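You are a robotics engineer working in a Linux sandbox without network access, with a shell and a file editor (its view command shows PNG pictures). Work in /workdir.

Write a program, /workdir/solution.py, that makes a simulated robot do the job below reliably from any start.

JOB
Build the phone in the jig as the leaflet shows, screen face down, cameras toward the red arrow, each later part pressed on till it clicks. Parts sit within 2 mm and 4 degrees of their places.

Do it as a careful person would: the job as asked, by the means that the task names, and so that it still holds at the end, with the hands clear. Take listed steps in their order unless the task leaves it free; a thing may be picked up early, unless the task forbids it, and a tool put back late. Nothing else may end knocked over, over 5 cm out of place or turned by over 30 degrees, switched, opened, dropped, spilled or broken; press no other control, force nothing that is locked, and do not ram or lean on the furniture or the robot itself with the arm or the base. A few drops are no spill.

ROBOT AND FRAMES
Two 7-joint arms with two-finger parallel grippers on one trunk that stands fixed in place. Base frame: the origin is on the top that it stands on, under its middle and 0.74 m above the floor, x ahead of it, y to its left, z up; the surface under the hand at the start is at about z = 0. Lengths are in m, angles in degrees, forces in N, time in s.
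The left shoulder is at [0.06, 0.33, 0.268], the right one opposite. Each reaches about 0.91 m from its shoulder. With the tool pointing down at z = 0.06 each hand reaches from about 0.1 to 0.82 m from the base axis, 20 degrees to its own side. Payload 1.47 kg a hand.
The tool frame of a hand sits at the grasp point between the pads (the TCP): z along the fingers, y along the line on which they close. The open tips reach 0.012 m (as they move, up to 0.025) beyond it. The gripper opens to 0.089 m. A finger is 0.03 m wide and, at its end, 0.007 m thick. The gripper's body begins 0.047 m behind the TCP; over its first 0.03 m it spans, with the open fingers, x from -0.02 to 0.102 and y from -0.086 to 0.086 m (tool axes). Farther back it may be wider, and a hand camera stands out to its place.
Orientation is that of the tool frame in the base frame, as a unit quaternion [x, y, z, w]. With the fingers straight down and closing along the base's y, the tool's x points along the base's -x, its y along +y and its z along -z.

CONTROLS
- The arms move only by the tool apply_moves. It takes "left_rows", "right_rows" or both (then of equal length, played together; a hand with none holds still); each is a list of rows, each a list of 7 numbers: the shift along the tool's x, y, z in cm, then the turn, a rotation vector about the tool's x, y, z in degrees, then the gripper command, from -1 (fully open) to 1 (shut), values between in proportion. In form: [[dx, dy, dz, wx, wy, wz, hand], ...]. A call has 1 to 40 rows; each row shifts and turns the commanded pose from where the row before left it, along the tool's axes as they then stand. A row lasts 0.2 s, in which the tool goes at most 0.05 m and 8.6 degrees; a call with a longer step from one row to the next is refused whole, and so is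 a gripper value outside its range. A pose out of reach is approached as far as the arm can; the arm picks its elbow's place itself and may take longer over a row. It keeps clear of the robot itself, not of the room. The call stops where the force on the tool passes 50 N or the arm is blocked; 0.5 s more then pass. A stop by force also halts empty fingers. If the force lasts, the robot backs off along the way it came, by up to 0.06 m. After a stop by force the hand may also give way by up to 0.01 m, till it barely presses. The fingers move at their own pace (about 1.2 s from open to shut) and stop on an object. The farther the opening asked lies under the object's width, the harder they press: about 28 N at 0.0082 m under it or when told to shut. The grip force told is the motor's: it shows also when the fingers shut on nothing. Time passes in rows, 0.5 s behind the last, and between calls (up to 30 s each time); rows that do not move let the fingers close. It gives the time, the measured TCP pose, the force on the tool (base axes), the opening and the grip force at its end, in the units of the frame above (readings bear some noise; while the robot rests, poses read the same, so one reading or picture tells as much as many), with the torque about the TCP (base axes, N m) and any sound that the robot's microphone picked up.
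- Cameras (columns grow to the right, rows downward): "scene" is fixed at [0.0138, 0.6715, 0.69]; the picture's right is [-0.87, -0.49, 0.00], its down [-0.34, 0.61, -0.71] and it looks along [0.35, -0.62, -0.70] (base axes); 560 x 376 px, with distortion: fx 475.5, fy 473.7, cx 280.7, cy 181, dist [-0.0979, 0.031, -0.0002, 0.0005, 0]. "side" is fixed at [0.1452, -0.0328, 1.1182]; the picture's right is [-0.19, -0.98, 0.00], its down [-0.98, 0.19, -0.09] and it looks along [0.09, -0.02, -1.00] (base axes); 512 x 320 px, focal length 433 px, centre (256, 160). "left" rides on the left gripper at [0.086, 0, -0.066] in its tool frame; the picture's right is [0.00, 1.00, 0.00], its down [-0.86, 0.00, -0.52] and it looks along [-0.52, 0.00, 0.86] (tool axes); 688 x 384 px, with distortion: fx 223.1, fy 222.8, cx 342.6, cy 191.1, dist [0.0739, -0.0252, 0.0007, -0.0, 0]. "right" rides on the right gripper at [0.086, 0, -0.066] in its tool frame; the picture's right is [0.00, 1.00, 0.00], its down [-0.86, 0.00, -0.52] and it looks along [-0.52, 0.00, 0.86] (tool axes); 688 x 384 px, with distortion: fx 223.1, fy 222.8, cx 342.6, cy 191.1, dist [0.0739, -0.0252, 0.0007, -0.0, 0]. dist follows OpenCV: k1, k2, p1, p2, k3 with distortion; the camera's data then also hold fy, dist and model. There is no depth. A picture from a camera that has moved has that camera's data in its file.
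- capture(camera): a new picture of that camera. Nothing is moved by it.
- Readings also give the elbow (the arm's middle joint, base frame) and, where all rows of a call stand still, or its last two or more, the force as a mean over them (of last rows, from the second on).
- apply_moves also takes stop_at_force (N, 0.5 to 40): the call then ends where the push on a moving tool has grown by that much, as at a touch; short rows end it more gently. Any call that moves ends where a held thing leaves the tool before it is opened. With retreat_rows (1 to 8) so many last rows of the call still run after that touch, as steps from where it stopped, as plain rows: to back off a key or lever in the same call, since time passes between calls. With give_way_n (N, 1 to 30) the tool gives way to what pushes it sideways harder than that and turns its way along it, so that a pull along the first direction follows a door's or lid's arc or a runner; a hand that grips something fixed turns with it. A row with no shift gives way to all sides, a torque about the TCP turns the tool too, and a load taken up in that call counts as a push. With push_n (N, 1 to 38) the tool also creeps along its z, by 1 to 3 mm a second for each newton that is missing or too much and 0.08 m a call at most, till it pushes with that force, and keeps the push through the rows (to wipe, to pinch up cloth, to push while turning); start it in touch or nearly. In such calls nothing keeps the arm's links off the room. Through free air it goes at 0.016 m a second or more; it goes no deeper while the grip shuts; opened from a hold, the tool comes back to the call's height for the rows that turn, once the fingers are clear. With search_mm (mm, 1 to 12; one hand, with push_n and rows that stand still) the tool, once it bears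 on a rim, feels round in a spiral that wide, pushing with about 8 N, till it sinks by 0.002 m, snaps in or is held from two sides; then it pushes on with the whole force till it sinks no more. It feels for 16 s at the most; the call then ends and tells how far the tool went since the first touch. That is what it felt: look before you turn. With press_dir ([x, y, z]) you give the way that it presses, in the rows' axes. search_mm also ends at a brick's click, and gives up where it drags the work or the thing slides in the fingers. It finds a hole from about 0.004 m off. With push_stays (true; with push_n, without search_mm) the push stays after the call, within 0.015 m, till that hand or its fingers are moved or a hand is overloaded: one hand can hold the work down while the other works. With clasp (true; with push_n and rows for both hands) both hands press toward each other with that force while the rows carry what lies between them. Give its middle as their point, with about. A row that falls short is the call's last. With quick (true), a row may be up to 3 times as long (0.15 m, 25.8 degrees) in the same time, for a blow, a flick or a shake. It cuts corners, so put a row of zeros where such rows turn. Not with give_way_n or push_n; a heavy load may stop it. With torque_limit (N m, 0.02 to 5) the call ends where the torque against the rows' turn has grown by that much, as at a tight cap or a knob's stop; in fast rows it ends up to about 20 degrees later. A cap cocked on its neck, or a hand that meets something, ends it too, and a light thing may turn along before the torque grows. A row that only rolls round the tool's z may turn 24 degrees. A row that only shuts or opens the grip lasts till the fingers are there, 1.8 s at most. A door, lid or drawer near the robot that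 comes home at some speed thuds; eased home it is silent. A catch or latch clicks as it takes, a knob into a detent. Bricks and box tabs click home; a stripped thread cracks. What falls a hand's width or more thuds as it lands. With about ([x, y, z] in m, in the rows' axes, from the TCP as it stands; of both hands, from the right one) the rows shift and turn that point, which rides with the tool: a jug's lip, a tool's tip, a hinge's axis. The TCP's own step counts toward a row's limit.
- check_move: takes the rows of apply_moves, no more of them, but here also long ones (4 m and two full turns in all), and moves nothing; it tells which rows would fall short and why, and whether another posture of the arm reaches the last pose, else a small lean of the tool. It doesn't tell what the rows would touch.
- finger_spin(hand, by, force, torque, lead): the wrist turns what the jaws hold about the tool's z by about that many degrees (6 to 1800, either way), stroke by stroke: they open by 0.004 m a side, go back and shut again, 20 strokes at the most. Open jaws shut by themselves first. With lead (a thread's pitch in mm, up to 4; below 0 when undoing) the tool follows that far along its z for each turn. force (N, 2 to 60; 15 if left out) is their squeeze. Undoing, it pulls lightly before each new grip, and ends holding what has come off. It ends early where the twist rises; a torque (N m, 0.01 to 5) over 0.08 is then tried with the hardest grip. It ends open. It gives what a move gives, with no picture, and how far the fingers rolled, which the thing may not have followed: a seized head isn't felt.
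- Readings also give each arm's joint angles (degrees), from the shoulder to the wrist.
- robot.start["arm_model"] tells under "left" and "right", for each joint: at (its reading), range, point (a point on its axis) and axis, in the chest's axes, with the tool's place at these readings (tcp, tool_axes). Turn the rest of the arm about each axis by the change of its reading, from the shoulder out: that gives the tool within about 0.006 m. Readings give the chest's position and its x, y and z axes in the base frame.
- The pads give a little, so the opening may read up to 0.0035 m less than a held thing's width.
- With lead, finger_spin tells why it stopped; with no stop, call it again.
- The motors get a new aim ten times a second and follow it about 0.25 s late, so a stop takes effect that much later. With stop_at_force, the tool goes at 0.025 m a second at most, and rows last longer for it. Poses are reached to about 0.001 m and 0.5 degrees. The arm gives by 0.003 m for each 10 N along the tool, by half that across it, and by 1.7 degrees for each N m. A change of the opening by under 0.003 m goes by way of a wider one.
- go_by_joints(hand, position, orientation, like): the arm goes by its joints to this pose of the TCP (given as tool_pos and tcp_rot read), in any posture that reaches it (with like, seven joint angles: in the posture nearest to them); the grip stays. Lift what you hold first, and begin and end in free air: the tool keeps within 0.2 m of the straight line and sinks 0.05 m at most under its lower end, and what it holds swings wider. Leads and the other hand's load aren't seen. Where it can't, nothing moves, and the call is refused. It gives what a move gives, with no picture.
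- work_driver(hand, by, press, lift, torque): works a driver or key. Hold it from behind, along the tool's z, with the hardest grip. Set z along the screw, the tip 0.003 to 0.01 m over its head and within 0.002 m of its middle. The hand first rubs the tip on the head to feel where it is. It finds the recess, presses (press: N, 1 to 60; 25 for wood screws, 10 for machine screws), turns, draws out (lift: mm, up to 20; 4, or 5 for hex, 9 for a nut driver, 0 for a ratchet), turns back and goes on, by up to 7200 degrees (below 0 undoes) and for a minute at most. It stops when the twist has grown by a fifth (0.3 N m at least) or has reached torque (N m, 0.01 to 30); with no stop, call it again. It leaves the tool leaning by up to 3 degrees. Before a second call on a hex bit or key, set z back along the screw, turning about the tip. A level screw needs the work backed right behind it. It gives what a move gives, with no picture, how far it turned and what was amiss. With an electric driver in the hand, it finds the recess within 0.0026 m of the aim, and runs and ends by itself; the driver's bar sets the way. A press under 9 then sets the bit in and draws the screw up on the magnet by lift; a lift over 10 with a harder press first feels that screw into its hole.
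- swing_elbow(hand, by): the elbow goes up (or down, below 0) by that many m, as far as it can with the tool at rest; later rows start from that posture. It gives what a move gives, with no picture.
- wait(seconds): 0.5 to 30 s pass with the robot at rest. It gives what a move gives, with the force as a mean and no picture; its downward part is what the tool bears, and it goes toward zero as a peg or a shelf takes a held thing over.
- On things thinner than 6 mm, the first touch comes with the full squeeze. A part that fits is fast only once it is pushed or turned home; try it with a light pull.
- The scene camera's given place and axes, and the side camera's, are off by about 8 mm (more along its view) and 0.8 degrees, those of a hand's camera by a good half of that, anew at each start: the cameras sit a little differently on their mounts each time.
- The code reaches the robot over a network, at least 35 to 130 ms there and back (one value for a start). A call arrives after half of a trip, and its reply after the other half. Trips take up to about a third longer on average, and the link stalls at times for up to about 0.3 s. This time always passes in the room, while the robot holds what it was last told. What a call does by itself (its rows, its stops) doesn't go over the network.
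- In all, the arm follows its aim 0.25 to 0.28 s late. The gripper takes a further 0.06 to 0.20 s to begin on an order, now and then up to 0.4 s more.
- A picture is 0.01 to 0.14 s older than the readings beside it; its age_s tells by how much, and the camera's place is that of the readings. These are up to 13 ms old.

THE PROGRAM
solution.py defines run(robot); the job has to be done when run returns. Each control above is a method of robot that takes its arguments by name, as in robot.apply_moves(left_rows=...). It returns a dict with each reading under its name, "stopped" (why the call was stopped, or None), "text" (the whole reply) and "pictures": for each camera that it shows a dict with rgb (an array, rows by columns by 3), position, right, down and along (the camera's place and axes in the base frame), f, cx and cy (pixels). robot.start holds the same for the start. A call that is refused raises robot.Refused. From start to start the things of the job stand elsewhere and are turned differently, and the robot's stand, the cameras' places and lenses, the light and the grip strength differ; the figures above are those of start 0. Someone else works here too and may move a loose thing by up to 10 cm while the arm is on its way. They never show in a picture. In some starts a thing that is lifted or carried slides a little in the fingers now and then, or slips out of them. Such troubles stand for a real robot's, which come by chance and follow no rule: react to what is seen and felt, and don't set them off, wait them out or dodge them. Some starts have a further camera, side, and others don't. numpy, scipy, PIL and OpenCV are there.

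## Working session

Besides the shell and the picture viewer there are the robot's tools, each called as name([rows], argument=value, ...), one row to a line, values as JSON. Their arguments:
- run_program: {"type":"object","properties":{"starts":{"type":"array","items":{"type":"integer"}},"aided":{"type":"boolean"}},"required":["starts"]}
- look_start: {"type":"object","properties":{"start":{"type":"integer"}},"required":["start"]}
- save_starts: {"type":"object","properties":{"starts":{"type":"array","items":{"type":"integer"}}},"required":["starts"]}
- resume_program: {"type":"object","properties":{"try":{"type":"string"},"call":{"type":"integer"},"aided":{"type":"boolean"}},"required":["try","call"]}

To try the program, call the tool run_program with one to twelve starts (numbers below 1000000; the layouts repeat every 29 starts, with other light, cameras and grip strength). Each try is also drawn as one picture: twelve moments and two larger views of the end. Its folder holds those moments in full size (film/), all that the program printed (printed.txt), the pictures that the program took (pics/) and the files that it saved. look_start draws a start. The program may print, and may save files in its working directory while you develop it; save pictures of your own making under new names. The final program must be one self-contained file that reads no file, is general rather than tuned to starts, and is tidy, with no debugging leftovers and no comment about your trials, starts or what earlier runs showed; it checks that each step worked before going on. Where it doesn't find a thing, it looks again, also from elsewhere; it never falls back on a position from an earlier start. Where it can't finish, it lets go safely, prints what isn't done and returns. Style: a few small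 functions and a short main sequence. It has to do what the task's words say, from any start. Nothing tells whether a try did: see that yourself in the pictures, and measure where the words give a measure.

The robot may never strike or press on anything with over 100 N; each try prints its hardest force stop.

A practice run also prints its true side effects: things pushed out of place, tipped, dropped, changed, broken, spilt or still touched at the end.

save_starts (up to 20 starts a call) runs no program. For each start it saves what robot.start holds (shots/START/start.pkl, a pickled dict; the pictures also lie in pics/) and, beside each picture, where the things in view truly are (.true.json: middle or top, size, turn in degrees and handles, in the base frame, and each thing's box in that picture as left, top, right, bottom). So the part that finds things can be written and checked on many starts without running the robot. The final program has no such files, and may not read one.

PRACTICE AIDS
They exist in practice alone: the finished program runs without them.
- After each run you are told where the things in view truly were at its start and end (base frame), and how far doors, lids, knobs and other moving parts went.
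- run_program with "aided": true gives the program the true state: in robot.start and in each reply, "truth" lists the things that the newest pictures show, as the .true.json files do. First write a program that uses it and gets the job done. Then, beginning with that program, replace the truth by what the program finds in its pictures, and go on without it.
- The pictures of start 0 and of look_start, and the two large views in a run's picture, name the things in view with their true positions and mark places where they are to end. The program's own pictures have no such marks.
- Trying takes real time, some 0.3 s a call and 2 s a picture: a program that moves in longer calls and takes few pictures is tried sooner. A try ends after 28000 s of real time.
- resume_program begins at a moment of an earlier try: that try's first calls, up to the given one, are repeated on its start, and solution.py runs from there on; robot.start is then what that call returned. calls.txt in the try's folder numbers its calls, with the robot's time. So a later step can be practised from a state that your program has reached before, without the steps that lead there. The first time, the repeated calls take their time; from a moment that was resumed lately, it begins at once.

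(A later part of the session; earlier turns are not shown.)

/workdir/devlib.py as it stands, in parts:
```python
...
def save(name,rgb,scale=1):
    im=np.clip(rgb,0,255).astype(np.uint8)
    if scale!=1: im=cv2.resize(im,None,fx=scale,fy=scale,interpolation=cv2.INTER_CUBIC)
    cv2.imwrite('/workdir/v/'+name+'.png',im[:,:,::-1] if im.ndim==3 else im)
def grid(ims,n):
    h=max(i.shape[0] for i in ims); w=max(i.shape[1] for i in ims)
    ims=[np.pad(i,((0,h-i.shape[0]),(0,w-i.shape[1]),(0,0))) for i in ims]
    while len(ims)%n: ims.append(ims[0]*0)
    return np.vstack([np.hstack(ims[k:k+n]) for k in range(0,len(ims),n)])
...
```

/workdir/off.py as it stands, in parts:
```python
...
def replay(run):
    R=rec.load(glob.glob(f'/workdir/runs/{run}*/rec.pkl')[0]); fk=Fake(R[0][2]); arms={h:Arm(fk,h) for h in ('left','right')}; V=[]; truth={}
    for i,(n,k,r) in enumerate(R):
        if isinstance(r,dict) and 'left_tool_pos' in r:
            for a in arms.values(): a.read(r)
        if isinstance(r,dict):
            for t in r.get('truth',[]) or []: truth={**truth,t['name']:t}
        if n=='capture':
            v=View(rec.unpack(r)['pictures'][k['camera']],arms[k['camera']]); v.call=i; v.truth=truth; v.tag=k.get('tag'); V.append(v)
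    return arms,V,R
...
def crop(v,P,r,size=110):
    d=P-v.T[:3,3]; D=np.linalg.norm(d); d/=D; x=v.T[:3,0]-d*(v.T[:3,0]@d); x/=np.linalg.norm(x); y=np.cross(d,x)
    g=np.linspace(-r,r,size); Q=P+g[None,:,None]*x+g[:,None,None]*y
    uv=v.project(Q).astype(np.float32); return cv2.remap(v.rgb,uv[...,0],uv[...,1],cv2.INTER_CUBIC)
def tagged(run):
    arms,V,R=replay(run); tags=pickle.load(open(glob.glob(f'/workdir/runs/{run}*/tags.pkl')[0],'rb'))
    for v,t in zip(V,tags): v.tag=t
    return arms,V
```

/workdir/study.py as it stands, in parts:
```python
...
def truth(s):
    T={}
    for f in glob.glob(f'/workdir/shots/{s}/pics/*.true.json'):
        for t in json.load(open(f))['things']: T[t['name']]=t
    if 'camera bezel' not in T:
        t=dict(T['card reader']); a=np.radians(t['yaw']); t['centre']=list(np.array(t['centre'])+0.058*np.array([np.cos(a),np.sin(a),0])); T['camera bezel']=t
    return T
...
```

run_program(starts=[1,18,14,26,7,2,3,16,28,20], aided=true)

```text
start 1: the program ran to its end; ended at 247 s after 175 calls; force stops 0; side effects: none; picture: runs/021_start1/film.png
truly, at the start (base frame, m): touch screen middle [0.22, -0.165, 0.014], turned -115.0 degrees; phone chassis middle [0.301, -0.203, 0.015], turned -115.0 degrees; headphone socket middle [0.296, 0.341, 0.016], turned -96.0 degrees; earpiece middle [0.435, 0.037, 0.002], turned 160.0 degrees; selfie camera middle [0.44, 0.113, 0.002], turned -88.0 degrees; port board middle [0.339, 0.219, 0.015], turned -96.0 degrees; loudspeaker middle [0.249, 0.339, 0.002], turned 58.0 degrees; mainboard middle [0.17, -0.271, 0.015], turned -115.0 degrees; wide camera middle [0.377, 0.002, 0.007], turned 135.0 degrees; zoom camera middle [0.187, 0.122, 0.002], turned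 104.0 degrees; chip shield middle [0.394, 0.213, 0.015], turned -96.0 degrees; card reader middle [0.463, 0.323, 0.015], turned -96.0 degrees; pouch battery middle [0.252, -0.309, 0.016], turned -115.0 degrees; board cover middle [0.591, -0.25, 0.004], turned -147.0 degrees; speaker cover middle [0.261, -0.023, 0.006], turned -23.0 degrees; back shell middle [0.331, -0.375, 0.01], turned -120.0 degrees
truly, at the end (base frame, m): touch screen middle [0.22, -0.165, 0.014], turned -115.0 degrees; phone chassis middle [0.301, -0.203, 0.015], turned -115.0 degrees; headphone socket middle [0.296, 0.341, 0.016], turned -96.0 degrees; port board middle [0.339, 0.219, 0.015], turned -96.0 degrees; loudspeaker middle [0.249, 0.339, 0.002], turned 58.0 degrees; mainboard middle [0.17, -0.271, 0.015], turned -115.0 degrees; wide camera middle [0.377, 0.002, 0.007], turned 135.0 degrees; zoom camera middle [0.187, 0.122, 0.002], turned 104.0 degrees; chip shield middle [0.394, 0.213, 0.015], turned -96.0 degrees; card reader middle [0.463, 0.323, 0.015], turned -96.0 degrees; pouch battery middle [0.252, -0.309, 0.016], turned -115.0 degrees; speaker cover middle [0.261, -0.023, 0.006], turned -23.0 degrees; back shell middle [0.331, -0.375, 0.01], turned -120.0 degrees; camera bezel middle [0.456, 0.265, 0.015], turned -96.0 degrees; small parts board middle [0.382, 0.273, 0.007], turned -96.0 degrees; leaflet middle [0.642, 0.072, 0.133], turned -88.0 degrees
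{'check_move': (54, 24), 'apply_moves': (57, 153), 'swing_elbow': (14, 16), 'capture': (50, 89)} cpu 12 robot time 246.6

start 18: the program ran to its end; ended at 227 s after 171 calls; force stops 0; side effects: none; picture: runs/021_start18/film.png
truly, at the start (base frame, m): touch screen middle [0.251, -0.128, 0.014], turned -93.0 degrees; phone chassis middle [0.341, -0.133, 0.015], turned -93.0 degrees; headphone socket middle [0.306, 0.309, 0.016], turned -98.0 degrees; earpiece middle [0.524, 0.318, 0.004], turned -66.0 degrees; selfie camera middle [0.496, 0.371, 0.002], turned 138.0 degrees; port board middle [0.346, 0.186, 0.015], turned -98.0 degrees; loudspeaker middle [0.43, 0.328, 0.002], turned -175.0 degrees; vibration motor middle [0.191, 0.269, 0.002], turned -90.0 degrees; mainboard middle [0.245, -0.245, 0.015], turned -93.0 degrees; wide camera middle [0.422, 0.082, 0.002], turned 138.0 degrees; zoom camera middle [0.462, 0.27, 0.008], turned 133.0 degrees; chip shield middle [0.401, 0.179, 0.015], turned -98.0 degrees; card reader middle [0.473, 0.286, 0.015], turned -97.0 degrees; pouch battery middle [0.335, -0.25, 0.016], turned -93.0 degrees; board cover middle [0.184, -0.34, 0.004], turned 143.0 degrees; speaker cover middle [0.487, 0.063, 0.003], turned 139.0 degrees
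truly, at the end (base frame, m): touch screen middle [0.251, -0.128, 0.014], turned -93.0 degrees; phone chassis middle [0.341, -0.133, 0.015], turned -93.0 degrees; headphone socket middle [0.306, 0.309, 0.016], turned -98.0 degrees; earpiece middle [0.524, 0.318, 0.004], turned -66.0 degrees; selfie camera middle [0.496, 0.371, 0.002], turned 138.0 degrees; port board middle [0.346, 0.186, 0.015], turned -98.0 degrees; loudspeaker middle [0.43, 0.328, 0.002], turned -175.0 degrees; vibration motor middle [0.191, 0.269, 0.002], turned -90.0 degrees; mainboard middle [0.245, -0.245, 0.015], turned -93.0 degrees; wide camera middle [0.422, 0.082, 0.002], turned 138.0 degrees; chip shield middle [0.401, 0.179, 0.015], turned -98.0 degrees; card reader middle [0.473, 0.286, 0.015], turned -97.0 degrees; pouch battery middle [0.335, -0.25, 0.016], turned -93.0 degrees; board cover middle [0.184, -0.34, 0.004], turned 143.0 degrees; speaker cover middle [0.487, 0.063, 0.003], turned 139.0 degrees; back shell middle [0.466, -0.315, 0.009], turned 85.0 degrees
{'check_move': (55, 24), 'apply_moves': (56, 137), 'capture': (48, 82), 'swing_elbow': (12, 13)} cpu 12 robot time 226.6

start 14: the program ran to its end; ended at 290 s after 202 calls; force stops 0; side effects: none; picture: runs/021_start14/film.png
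truly, at the start (base frame, m): touch screen middle [0.244, -0.161, 0.014], turned -64.0 degrees; phone chassis middle [0.325, -0.122, 0.015], turned -64.0 degrees; headphone socket middle [0.265, 0.407, 0.016], turned -90.0 degrees; earpiece middle [0.056, 0.41, 0.002], turned -156.0 degrees; port board middle [0.32, 0.291, 0.015], turned -90.0 degrees; loudspeaker middle [0.498, 0.363, 0.007], turned 88.0 degrees; vibration motor middle [0.202, 0.198, 0.002], turned 4.0 degrees; mainboard middle [0.296, -0.266, 0.015], turned -64.0 degrees; wide camera middle [0.302, 0.466, 0.002], turned 114.0 degrees; zoom camera middle [0.45, 0.238, 0.002], turned -64.0 degrees; chip shield middle [0.376, 0.291, 0.015], turned -90.0 degrees; card reader middle [0.433, 0.406, 0.015], turned -90.0 degrees; pouch battery middle [0.377, -0.227, 0.016], turned -64.0 degrees; board cover middle [0.468, -0.221, 0.007], turned 40.0 degrees; speaker cover middle [0.372, 0.42, 0.01], turned -100.0 degrees; back shell middle [0.447, 0.16, 0.006], turned 169.0 degrees
truly, at the end (base frame, m): touch screen middle [0.244, -0.161, 0.014], turned -64.0 degrees; phone chassis middle [0.325, -0.122, 0.015], turned -64.0 degrees; headphone socket middle [0.265, 0.407, 0.016], turned -90.0 degrees; earpiece middle [0.056, 0.41, 0.002], turned -156.0 degrees; port board middle [0.32, 0.291, 0.015], turned -90.0 degrees; loudspeaker middle [0.498, 0.363, 0.007], turned 88.0 degrees; mainboard middle [0.296, -0.266, 0.015], turned -64.0 degrees; wide camera middle [0.302, 0.466, 0.002], turned 114.0 degrees; zoom camera middle [0.45, 0.238, 0.002], turned -64.0 degrees; chip shield middle [0.376, 0.291, 0.015], turned -90.0 degrees; card reader middle [0.433, 0.406, 0.015], turned -90.0 degrees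; pouch battery middle [0.377, -0.227, 0.016], turned -64.0 degrees; board cover middle [0.468, -0.221, 0.007], turned 40.0 degrees; speaker cover middle [0.372, 0.42, 0.01], turned -100.0 degrees; back shell middle [0.447, 0.16, 0.006], turned 169.0 degrees; camera bezel middle [0.432, 0.348, 0.015], turned -90.0 degrees
{'swing_elbow': (20, 22), 'check_move': (65, 31), 'apply_moves': (67, 176), 'capture': (50, 90)} cpu 13 robot time 290.0

start 26: the program ran to its end; ended at 254 s after 189 calls; force stops 0; side effects: none; picture: runs/021_start26/film.png
truly, at the start (base frame, m): touch screen middle [0.29, -0.168, 0.014], turned -88.0 degrees; phone chassis middle [0.38, -0.164, 0.015], turned -88.0 degrees; headphone socket middle [0.242, 0.278, 0.016], turned -85.0 degrees; earpiece middle [0.502, 0.094, 0.002], turned 105.0 degrees; selfie camera middle [0.425, 0.176, 0.008], turned 80.0 degrees; port board middle [0.307, 0.167, 0.015], turned -85.0 degrees; loudspeaker middle [0.557, 0.264, 0.002], turned 101.0 degrees; vibration motor middle [0.217, 0.329, 0.005], turned 119.0 degrees; mainboard middle [0.295, -0.284, 0.015], turned -88.0 degrees; wide camera middle [0.418, 0.051, 0.002], turned 101.0 degrees; zoom camera middle [0.435, 0.092, 0.002], turned -139.0 degrees; chip shield middle [0.363, 0.171, 0.015], turned -85.0 degrees; card reader middle [0.409, 0.291, 0.015], turned -85.0 degrees; pouch battery middle [0.385, -0.281, 0.016], turned -88.0 degrees; board cover middle [0.156, -0.204, 0.004], turned -69.0 degrees; speaker cover middle [0.157, 0.335, 0.003], turned 89.0 degrees
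truly, at the end (base frame, m): touch screen middle [0.29, -0.168, 0.014], turned -88.0 degrees; phone chassis middle [0.38, -0.164, 0.015], turned -88.0 degrees; port board middle [0.307, 0.167, 0.015], turned -85.0 degrees; loudspeaker middle [0.557, 0.264, 0.002], turned 101.0 degrees; vibration motor middle [0.217, 0.329, 0.005], turned 119.0 degrees; mainboard middle [0.295, -0.284, 0.015], turned -88.0 degrees; chip shield middle [0.363, 0.171, 0.015], turned -85.0 degrees; pouch battery middle [0.385, -0.281, 0.016], turned -88.0 degrees; board cover middle [0.156, -0.204, 0.004], turned -69.0 degrees; speaker cover middle [0.157, 0.335, 0.003], turned 89.0 degrees; back shell middle [0.478, -0.124, 0.012], turned -106.0 degrees; camera bezel middle [0.414, 0.234, 0.015], turned -85.0 degrees; small parts board middle [0.34, 0.227, 0.007], turned -85.0 degrees; battery cover middle [0.313, 0.73, 0.029], turned -90.0 degrees
{'check_move': (62, 29), 'apply_moves': (64, 165), 'swing_elbow': (13, 13), 'capture': (50, 86)} cpu 12 robot time 254.1

start 7: the program ran to its end; ended at 237 s after 169 calls; force stops 0; side effects: none; picture: runs/021_start7/film.png
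truly, at the start (base frame, m): touch screen middle [0.259, -0.183, 0.014], turned -74.0 degrees; phone chassis middle [0.345, -0.158, 0.015], turned -74.0 degrees; headphone socket middle [0.27, 0.36, 0.016], turned -110.0 degrees; earpiece middle [0.308, 0.012, 0.016], turned -71.0 degrees; selfie camera middle [0.476, 0.246, 0.002], turned -31.0 degrees; port board middle [0.282, 0.231, 0.015], turned -110.0 degrees; loudspeaker middle [0.407, 0.043, 0.002], turned 98.0 degrees; mainboard middle [0.292, -0.295, 0.015], turned -74.0 degrees; wide camera middle [0.426, 0.083, 0.002], turned -105.0 degrees; zoom camera middle [0.473, 0.069, 0.002], turned -81.0 degrees; chip shield middle [0.335, 0.212, 0.015], turned -110.0 degrees; card reader middle [0.428, 0.301, 0.015], turned -110.0 degrees; pouch battery middle [0.378, -0.27, 0.016], turned -74.0 degrees; board cover middle [0.514, -0.282, 0.007], turned 61.0 degrees; speaker cover middle [0.18, 0.022, 0.003], turned -104.0 degrees; back shell middle [0.44, -0.101, 0.011], turned -71.0 degrees
truly, at the end (base frame, m): touch screen middle [0.259, -0.183, 0.014], turned -74.0 degrees; phone chassis middle [0.345, -0.158, 0.015], turned -74.0 degrees; headphone socket middle [0.27, 0.36, 0.016], turned -110.0 degrees; selfie camera middle [0.476, 0.246, 0.002], turned -31.0 degrees; port board middle [0.282, 0.231, 0.015], turned -110.0 degrees; loudspeaker middle [0.407, 0.043, 0.002], turned 98.0 degrees; vibration motor middle [0.597, 0.294, 0.002], turned -86.0 degrees; mainboard middle [0.292, -0.295, 0.015], turned -74.0 degrees; wide camera middle [0.426, 0.083, 0.002], turned -105.0 degrees; chip shield middle [0.335, 0.212, 0.015], turned -110.0 degrees; card reader middle [0.428, 0.301, 0.015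], turned -110.0 degrees; pouch battery middle [0.378, -0.27, 0.016], turned -74.0 degrees; board cover middle [0.514, -0.282, 0.007], turned 61.0 degrees; speaker cover middle [0.18, 0.022, 0.003], turned -104.0 degrees; back shell middle [0.44, -0.101, 0.011], turned -71.0 degrees; camera bezel middle [0.408, 0.247, 0.015], turned -110.0 degrees
{'swing_elbow': (8, 9), 'check_move': (54, 25), 'apply_moves': (57, 156), 'capture': (50, 95)} cpu 13 robot time 236.6

start 2: the program ran to its end; ended at 229 s after 182 calls; force stops 0; side effects: none; picture: runs/021_start2/film.png
truly, at the start (base frame, m): touch screen middle [0.182, 0.08, 0.014], turned -104.0 degrees; phone chassis middle [0.269, 0.057, 0.015], turned -104.0 degrees; headphone socket middle [0.159, 0.435, 0.016], turned -70.0 degrees; selfie camera middle [0.312, 0.475, 0.008], turned -123.0 degrees; port board middle [0.251, 0.345, 0.015], turned -70.0 degrees; loudspeaker middle [0.481, 0.494, 0.002], turned -27.0 degrees; vibration motor middle [0.316, 0.427, 0.008], turned 11.0 degrees; mainboard middle [0.153, -0.034, 0.015], turned -104.0 degrees; wide camera middle [0.118, 0.456, 0.005], turned 84.0 degrees; zoom camera middle [0.416, 0.566, 0.002], turned -122.0 degrees; chip shield middle [0.304, 0.365, 0.015], turned -70.0 degrees; card reader middle [0.317, 0.493, 0.015], turned -70.0 degrees; pouch battery middle [0.24, -0.056, 0.016], turned -104.0 degrees; board cover middle [0.31, -0.124, 0.007], turned 17.0 degrees; speaker cover middle [0.371, 0.489, 0.006], turned 54.0 degrees; back shell middle [0.364, 0.018, 0.012], turned -139.0 degrees
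truly, at the end (base frame, m): touch screen middle [0.182, 0.08, 0.014], turned -104.0 degrees; phone chassis middle [0.269, 0.057, 0.015], turned -104.0 degrees; headphone socket middle [0.159, 0.435, 0.016], turned -70.0 degrees; earpiece middle [0.199, 0.29, 0.002], turned -74.0 degrees; selfie camera middle [0.312, 0.475, 0.008], turned -123.0 degrees; port board middle [0.251, 0.345, 0.015], turned -70.0 degrees; loudspeaker middle [0.481, 0.494, 0.002], turned -27.0 degrees; vibration motor middle [0.316, 0.427, 0.008], turned 11.0 degrees; mainboard middle [0.153, -0.034, 0.015], turned -104.0 degrees; wide camera middle [0.118, 0.456, 0.005], turned 84.0 degrees; zoom camera middle [0.416, 0.566, 0.002], turned -122.0 degrees; chip shield middle [0.304, 0.365, 0.015], turned -70.0 degrees; card reader middle [0.317, 0.493, 0.015], turned -70.0 degrees; pouch battery middle [0.24, -0.056, 0.016], turned -104.0 degrees; board cover middle [0.31, -0.124, 0.007], turned 17.0 degrees; speaker cover middle [0.371, 0.489, 0.006], turned 54.0 degrees
jig the right hand cannot look at [313. 213.  14.]
{'check_move': (62, 37), 'apply_moves': (56, 142), 'capture': (49, 91), 'swing_elbow': (15, 16)} cpu 13 robot time 228.9

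start 3: the program ran to its end; ended at 246 s after 172 calls; force stops 0; side effects: none; picture: runs/021_start3/film.png
truly, at the start (base frame, m): touch screen middle [0.204, -0.249, 0.014], turned -70.0 degrees; phone chassis middle [0.289, -0.218, 0.015], turned -70.0 degrees; headphone socket middle [0.258, 0.275, 0.016], turned -77.0 degrees; earpiece middle [0.325, 0.176, 0.012], turned -38.0 degrees; selfie camera middle [0.35, 0.19, 0.008], turned -96.0 degrees; port board middle [0.34, 0.176, 0.015], turned -77.0 degrees; loudspeaker middle [0.364, 0.394, 0.002], turned 154.0 degrees; vibration motor middle [0.472, 0.278, 0.008], turned 72.0 degrees; mainboard middle [0.244, -0.359, 0.015], turned -70.0 degrees; wide camera middle [0.216, 0.052, 0.002], turned -116.0 degrees; zoom camera middle [0.562, 0.352, 0.002], turned 60.0 degrees; chip shield middle [0.394, 0.189, 0.015], turned -77.0 degrees; card reader middle [0.422, 0.314, 0.015], turned -77.0 degrees; pouch battery middle [0.329, -0.328, 0.016], turned -70.0 degrees; board cover middle [0.374, -0.199, 0.01], turned 19.0 degrees; speaker cover middle [0.251, 0.18, 0.006], turned 51.0 degrees
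truly, at the end (base frame, m): touch screen middle [0.204, -0.249, 0.014], turned -70.0 degrees; phone chassis middle [0.289, -0.218, 0.015], turned -70.0 degrees; headphone socket middle [0.258, 0.275, 0.016], turned -77.0 degrees; earpiece middle [0.325, 0.176, 0.012], turned -38.0 degrees; port board middle [0.34, 0.176, 0.015], turned -77.0 degrees; loudspeaker middle [0.364, 0.394, 0.002], turned 154.0 degrees; vibration motor middle [0.472, 0.278, 0.008], turned 72.0 degrees; mainboard middle [0.244, -0.359, 0.015], turned -70.0 degrees; wide camera middle [0.216, 0.052, 0.002], turned -116.0 degrees; zoom camera middle [0.562, 0.352, 0.002], turned 60.0 degrees; chip shield middle [0.394, 0.189, 0.015], turned -77.0 degrees; card reader middle [0.422, 0.314, 0.015], turned -77.0 degrees; pouch battery middle [0.329, -0.328, 0.016], turned -70.0 degrees; board cover middle [0.374, -0.199, 0.01], turned 19.0 degrees; speaker cover middle [0.251, 0.18, 0.006], turned 51.0 degrees; back shell middle [0.395, 0.032, 0.009], turned -74.0 degrees
{'swing_elbow': (11, 12), 'check_move': (54, 23), 'apply_moves': (57, 145), 'capture': (50, 93)} cpu 12 robot time 245.7

start 16: the program ran to its end; ended at 279 s after 246 calls; force stops 0; side effects: none; picture: runs/021_start16/film.png
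truly, at the start (base frame, m): touch screen middle [0.303, -0.197, 0.014], turned -95.0 degrees; phone chassis middle [0.392, -0.205, 0.015], turned -95.0 degrees; headphone socket middle [0.27, 0.306, 0.016], turned -92.0 degrees; earpiece middle [0.157, 0.234, 0.002], turned 110.0 degrees; selfie camera middle [0.142, 0.014, 0.002], turned 165.0 degrees; port board middle [0.322, 0.188, 0.015], turned -92.0 degrees; loudspeaker middle [0.363, 0.279, 0.008], turned -154.0 degrees; vibration motor middle [0.414, 0.046, 0.002], turned 68.0 degrees; mainboard middle [0.292, -0.314, 0.015], turned -95.0 degrees; wide camera middle [0.28, 0.052, 0.016], turned -84.0 degrees; zoom camera middle [0.205, 0.295, 0.002], turned -18.0 degrees; chip shield middle [0.378, 0.187, 0.015], turned -92.0 degrees; card reader middle [0.438, 0.301, 0.015], turned -92.0 degrees; pouch battery middle [0.382, -0.322, 0.016], turned -95.0 degrees; board cover middle [0.489, -0.061, 0.004], turned -22.0 degrees; speaker cover middle [0.476, 0.095, 0.003], turned -16.0 degrees
truly, at the end (base frame, m): touch screen middle [0.303, -0.197, 0.014], turned -95.0 degrees; phone chassis middle [0.392, -0.205, 0.015], turned -95.0 degrees; headphone socket middle [0.27, 0.306, 0.016], turned -92.0 degrees; earpiece middle [0.157, 0.234, 0.002], turned 110.0 degrees; port board middle [0.322, 0.188, 0.015], turned -92.0 degrees; loudspeaker middle [0.363, 0.279, 0.008], turned -154.0 degrees; vibration motor middle [0.414, 0.046, 0.002], turned 68.0 degrees; mainboard middle [0.292, -0.314, 0.015], turned -95.0 degrees; zoom camera middle [0.205, 0.295, 0.002], turned -18.0 degrees; chip shield middle [0.378, 0.187, 0.015], turned -92.0 degrees; card reader middle [0.438, 0.301, 0.015], turned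 -92.0 degrees; pouch battery middle [0.382, -0.322, 0.016], turned -95.0 degrees; board cover middle [0.489, -0.061, 0.004], turned -22.0 degrees; speaker cover middle [0.476, 0.095, 0.003], turned -16.0 degrees; back shell middle [0.501, -0.353, 0.009], turned 51.0 degrees; camera bezel middle [0.436, 0.243, 0.015], turned -92.0 degrees
{'check_move': (86, 45), 'apply_moves': (78, 174), 'swing_elbow': (12, 11), 'capture': (70, 122)} cpu 18 robot time 279.1

start 28: the program ran to its end; ended at 315 s after 251 calls; force stops 0; side effects: none; picture: runs/021_start28/film.png
truly, at the start (base frame, m): touch screen middle [0.177, -0.214, 0.014], turned -86.0 degrees; phone chassis middle [0.267, -0.207, 0.015], turned -86.0 degrees; headphone socket middle [0.288, 0.34, 0.016], turned -86.0 degrees; selfie camera middle [0.498, 0.317, 0.008], turned -69.0 degrees; port board middle [0.352, 0.228, 0.015], turned -86.0 degrees; loudspeaker middle [0.399, 0.096, 0.002], turned -177.0 degrees; vibration motor middle [0.363, 0.324, 0.008], turned -147.0 degrees; mainboard middle [0.185, -0.33, 0.015], turned -86.0 degrees; wide camera middle [0.294, -0.022, 0.016], turned -66.0 degrees; zoom camera middle [0.425, 0.168, 0.002], turned 69.0 degrees; chip shield middle [0.408, 0.232, 0.015], turned -86.0 degrees; card reader middle [0.456, 0.351, 0.015], turned -86.0 degrees; pouch battery middle [0.275, -0.324, 0.016], turned -86.0 degrees; board cover middle [0.553, -0.318, 0.004], turned 163.0 degrees; speaker cover middle [0.186, 0.309, 0.003], turned -153.0 degrees; back shell middle [0.404, -0.017, 0.009], turned -58.0 degrees
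truly, at the end (base frame, m): touch screen middle [0.177, -0.214, 0.014], turned -86.0 degrees; phone chassis middle [0.267, -0.207, 0.015], turned -86.0 degrees; headphone socket middle [0.288, 0.34, 0.016], turned -86.0 degrees; earpiece middle [0.107, 0.174, 0.002], turned -145.0 degrees; selfie camera middle [0.498, 0.317, 0.008], turned -69.0 degrees; port board middle [0.352, 0.228, 0.015], turned -86.0 degrees; loudspeaker middle [0.399, 0.096, 0.002], turned -177.0 degrees; vibration motor middle [0.363, 0.324, 0.008], turned -147.0 degrees; mainboard middle [0.185, -0.33, 0.015], turned -86.0 degrees; wide camera middle [0.294, -0.022, 0.016], turned -66.0 degrees; chip shield middle [0.408, 0.232, 0.015], turned -86.0 degrees; card reader middle [0.456, 0.351, 0.015], turned -86.0 degrees; pouch battery middle [0.275, -0.324, 0.016], turned -86.0 degrees; board cover middle [0.553, -0.318, 0.004], turned 163.0 degrees; speaker cover middle [0.186, 0.309, 0.003], turned -153.0 degrees; back shell middle [0.404, -0.017, 0.009], turned -58.0 degrees
{'check_move': (82, 37), 'apply_moves': (82, 185), 'swing_elbow': (15, 15), 'capture': (72, 124)} cpu 17 robot time 315.0

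start 20: the program ran to its end; ended at 297 s after 239 calls; force stops 0; side effects: none; picture: runs/021_start20/film.png
truly, at the start (base frame, m): touch screen middle [0.185, -0.167, 0.014], turned -79.0 degrees; phone chassis middle [0.273, -0.15, 0.015], turned -79.0 degrees; headphone socket middle [0.232, 0.348, 0.016], turned -86.0 degrees; earpiece middle [0.368, 0.083, 0.002], turned -49.0 degrees; selfie camera middle [0.594, 0.332, 0.002], turned 1.0 degrees; port board middle [0.296, 0.236, 0.015], turned -86.0 degrees; loudspeaker middle [0.197, 0.235, 0.002], turned -85.0 degrees; vibration motor middle [0.351, 0.275, 0.008], turned -1.0 degrees; mainboard middle [0.208, -0.282, 0.015], turned -79.0 degrees; wide camera middle [0.186, 0.086, 0.002], turned -48.0 degrees; zoom camera middle [0.43, 0.09, 0.002], turned -112.0 degrees; chip shield middle [0.352, 0.241, 0.015], turned -86.0 degrees; card reader middle [0.399, 0.36, 0.015], turned -86.0 degrees; pouch battery middle [0.296, -0.265, 0.016], turned -79.0 degrees; board cover middle [0.414, -0.272, 0.007], turned -171.0 degrees; speaker cover middle [0.382, 0.026, 0.003], turned 151.0 degrees
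truly, at the end (base frame, m): touch screen middle [0.185, -0.167, 0.014], turned -79.0 degrees; phone chassis middle [0.273, -0.15, 0.015], turned -79.0 degrees; headphone socket middle [0.232, 0.348, 0.016], turned -86.0 degrees; earpiece middle [0.368, 0.083, 0.002], turned -49.0 degrees; selfie camera middle [0.594, 0.332, 0.002], turned 1.0 degrees; port board middle [0.296, 0.236, 0.015], turned -86.0 degrees; loudspeaker middle [0.197, 0.235, 0.002], turned -85.0 degrees; vibration motor middle [0.351, 0.275, 0.008], turned -1.0 degrees; mainboard middle [0.208, -0.282, 0.015], turned -79.0 degrees; wide camera middle [0.186, 0.086, 0.002], turned -48.0 degrees; zoom camera middle [0.43, 0.09, 0.002], turned -112.0 degrees; chip shield middle [0.352, 0.241, 0.015], turned -86.0 degrees; card reader middle [0.399, 0.36, 0.015], turned -86.0 degrees; pouch battery middle [0.296, -0.265, 0.016], turned -79.0 degrees; board cover middle [0.414, -0.272, 0.007], turned -171.0 degrees; speaker cover middle [0.382, 0.026, 0.003], turned 151.0 degrees
{'swing_elbow': (18, 19), 'check_move': (77, 33), 'apply_moves': (78, 178), 'capture': (66, 118)} cpu 17 robot time 297.1
```

```bash
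cd /workdir; cat > t14.py <<'E'
from off import *
ims=[]
for run,names in (('021_start1/',['wide camera']),('021_start18',['earpiece']),('021_start14',['loudspeaker','earpiece']),('021_start26',['vibration motor']),('021_start7',['selfie camera']),('021_start2/',['wide camera']),('021_start3',['earpiece','selfie camera'])):
    arms,V=tagged(run.rstrip('/')+'/' if 0 else run.replace('/','/../'+run.rstrip('/')))
    for n in names:
        S=[v for v in V if v.tag==n]
        ims+=([crop(v,np.array(v.truth[n]['centre'])*1000,20,170) for v in S]+[np.zeros((170,170,3),np.uint8)]*3)[:3]
a=devlib.grid(ims,9); ims=[]
for run,names in (('021_start14',['speaker cover']),('021_start3',['board cover','speaker cover']),('021_start2/',['back shell']),('021_start26',['back shell']),('021_start16',['mainboard','phone chassis','camera bezel','card reader'])):
    arms,V=tagged(run.replace('/','/../'+run.rstrip('/')))
    for n in names:
        S=[v for v in V if v.tag==n]
        ims+=[crop(v,np.array(v.truth[n]['centre'])*1000,max(v.truth[n]['size'])*600+5,255) for v in S][:2]
devlib.save('a',np.vstack([a,devlib.grid(ims,6)]))
E
sed -i "s#glob.glob(f'/workdir/runs/{run}\*/rec.pkl')\[0\]#f'/workdir/runs/{run}/rec.pkl'#; s#glob.glob(f'/workdir/runs/{run}\*/tags.pkl')\[0\]#f'/workdir/runs/{run}/tags.pkl'#" off.py; python t14.py
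```

```text
(no output)
```

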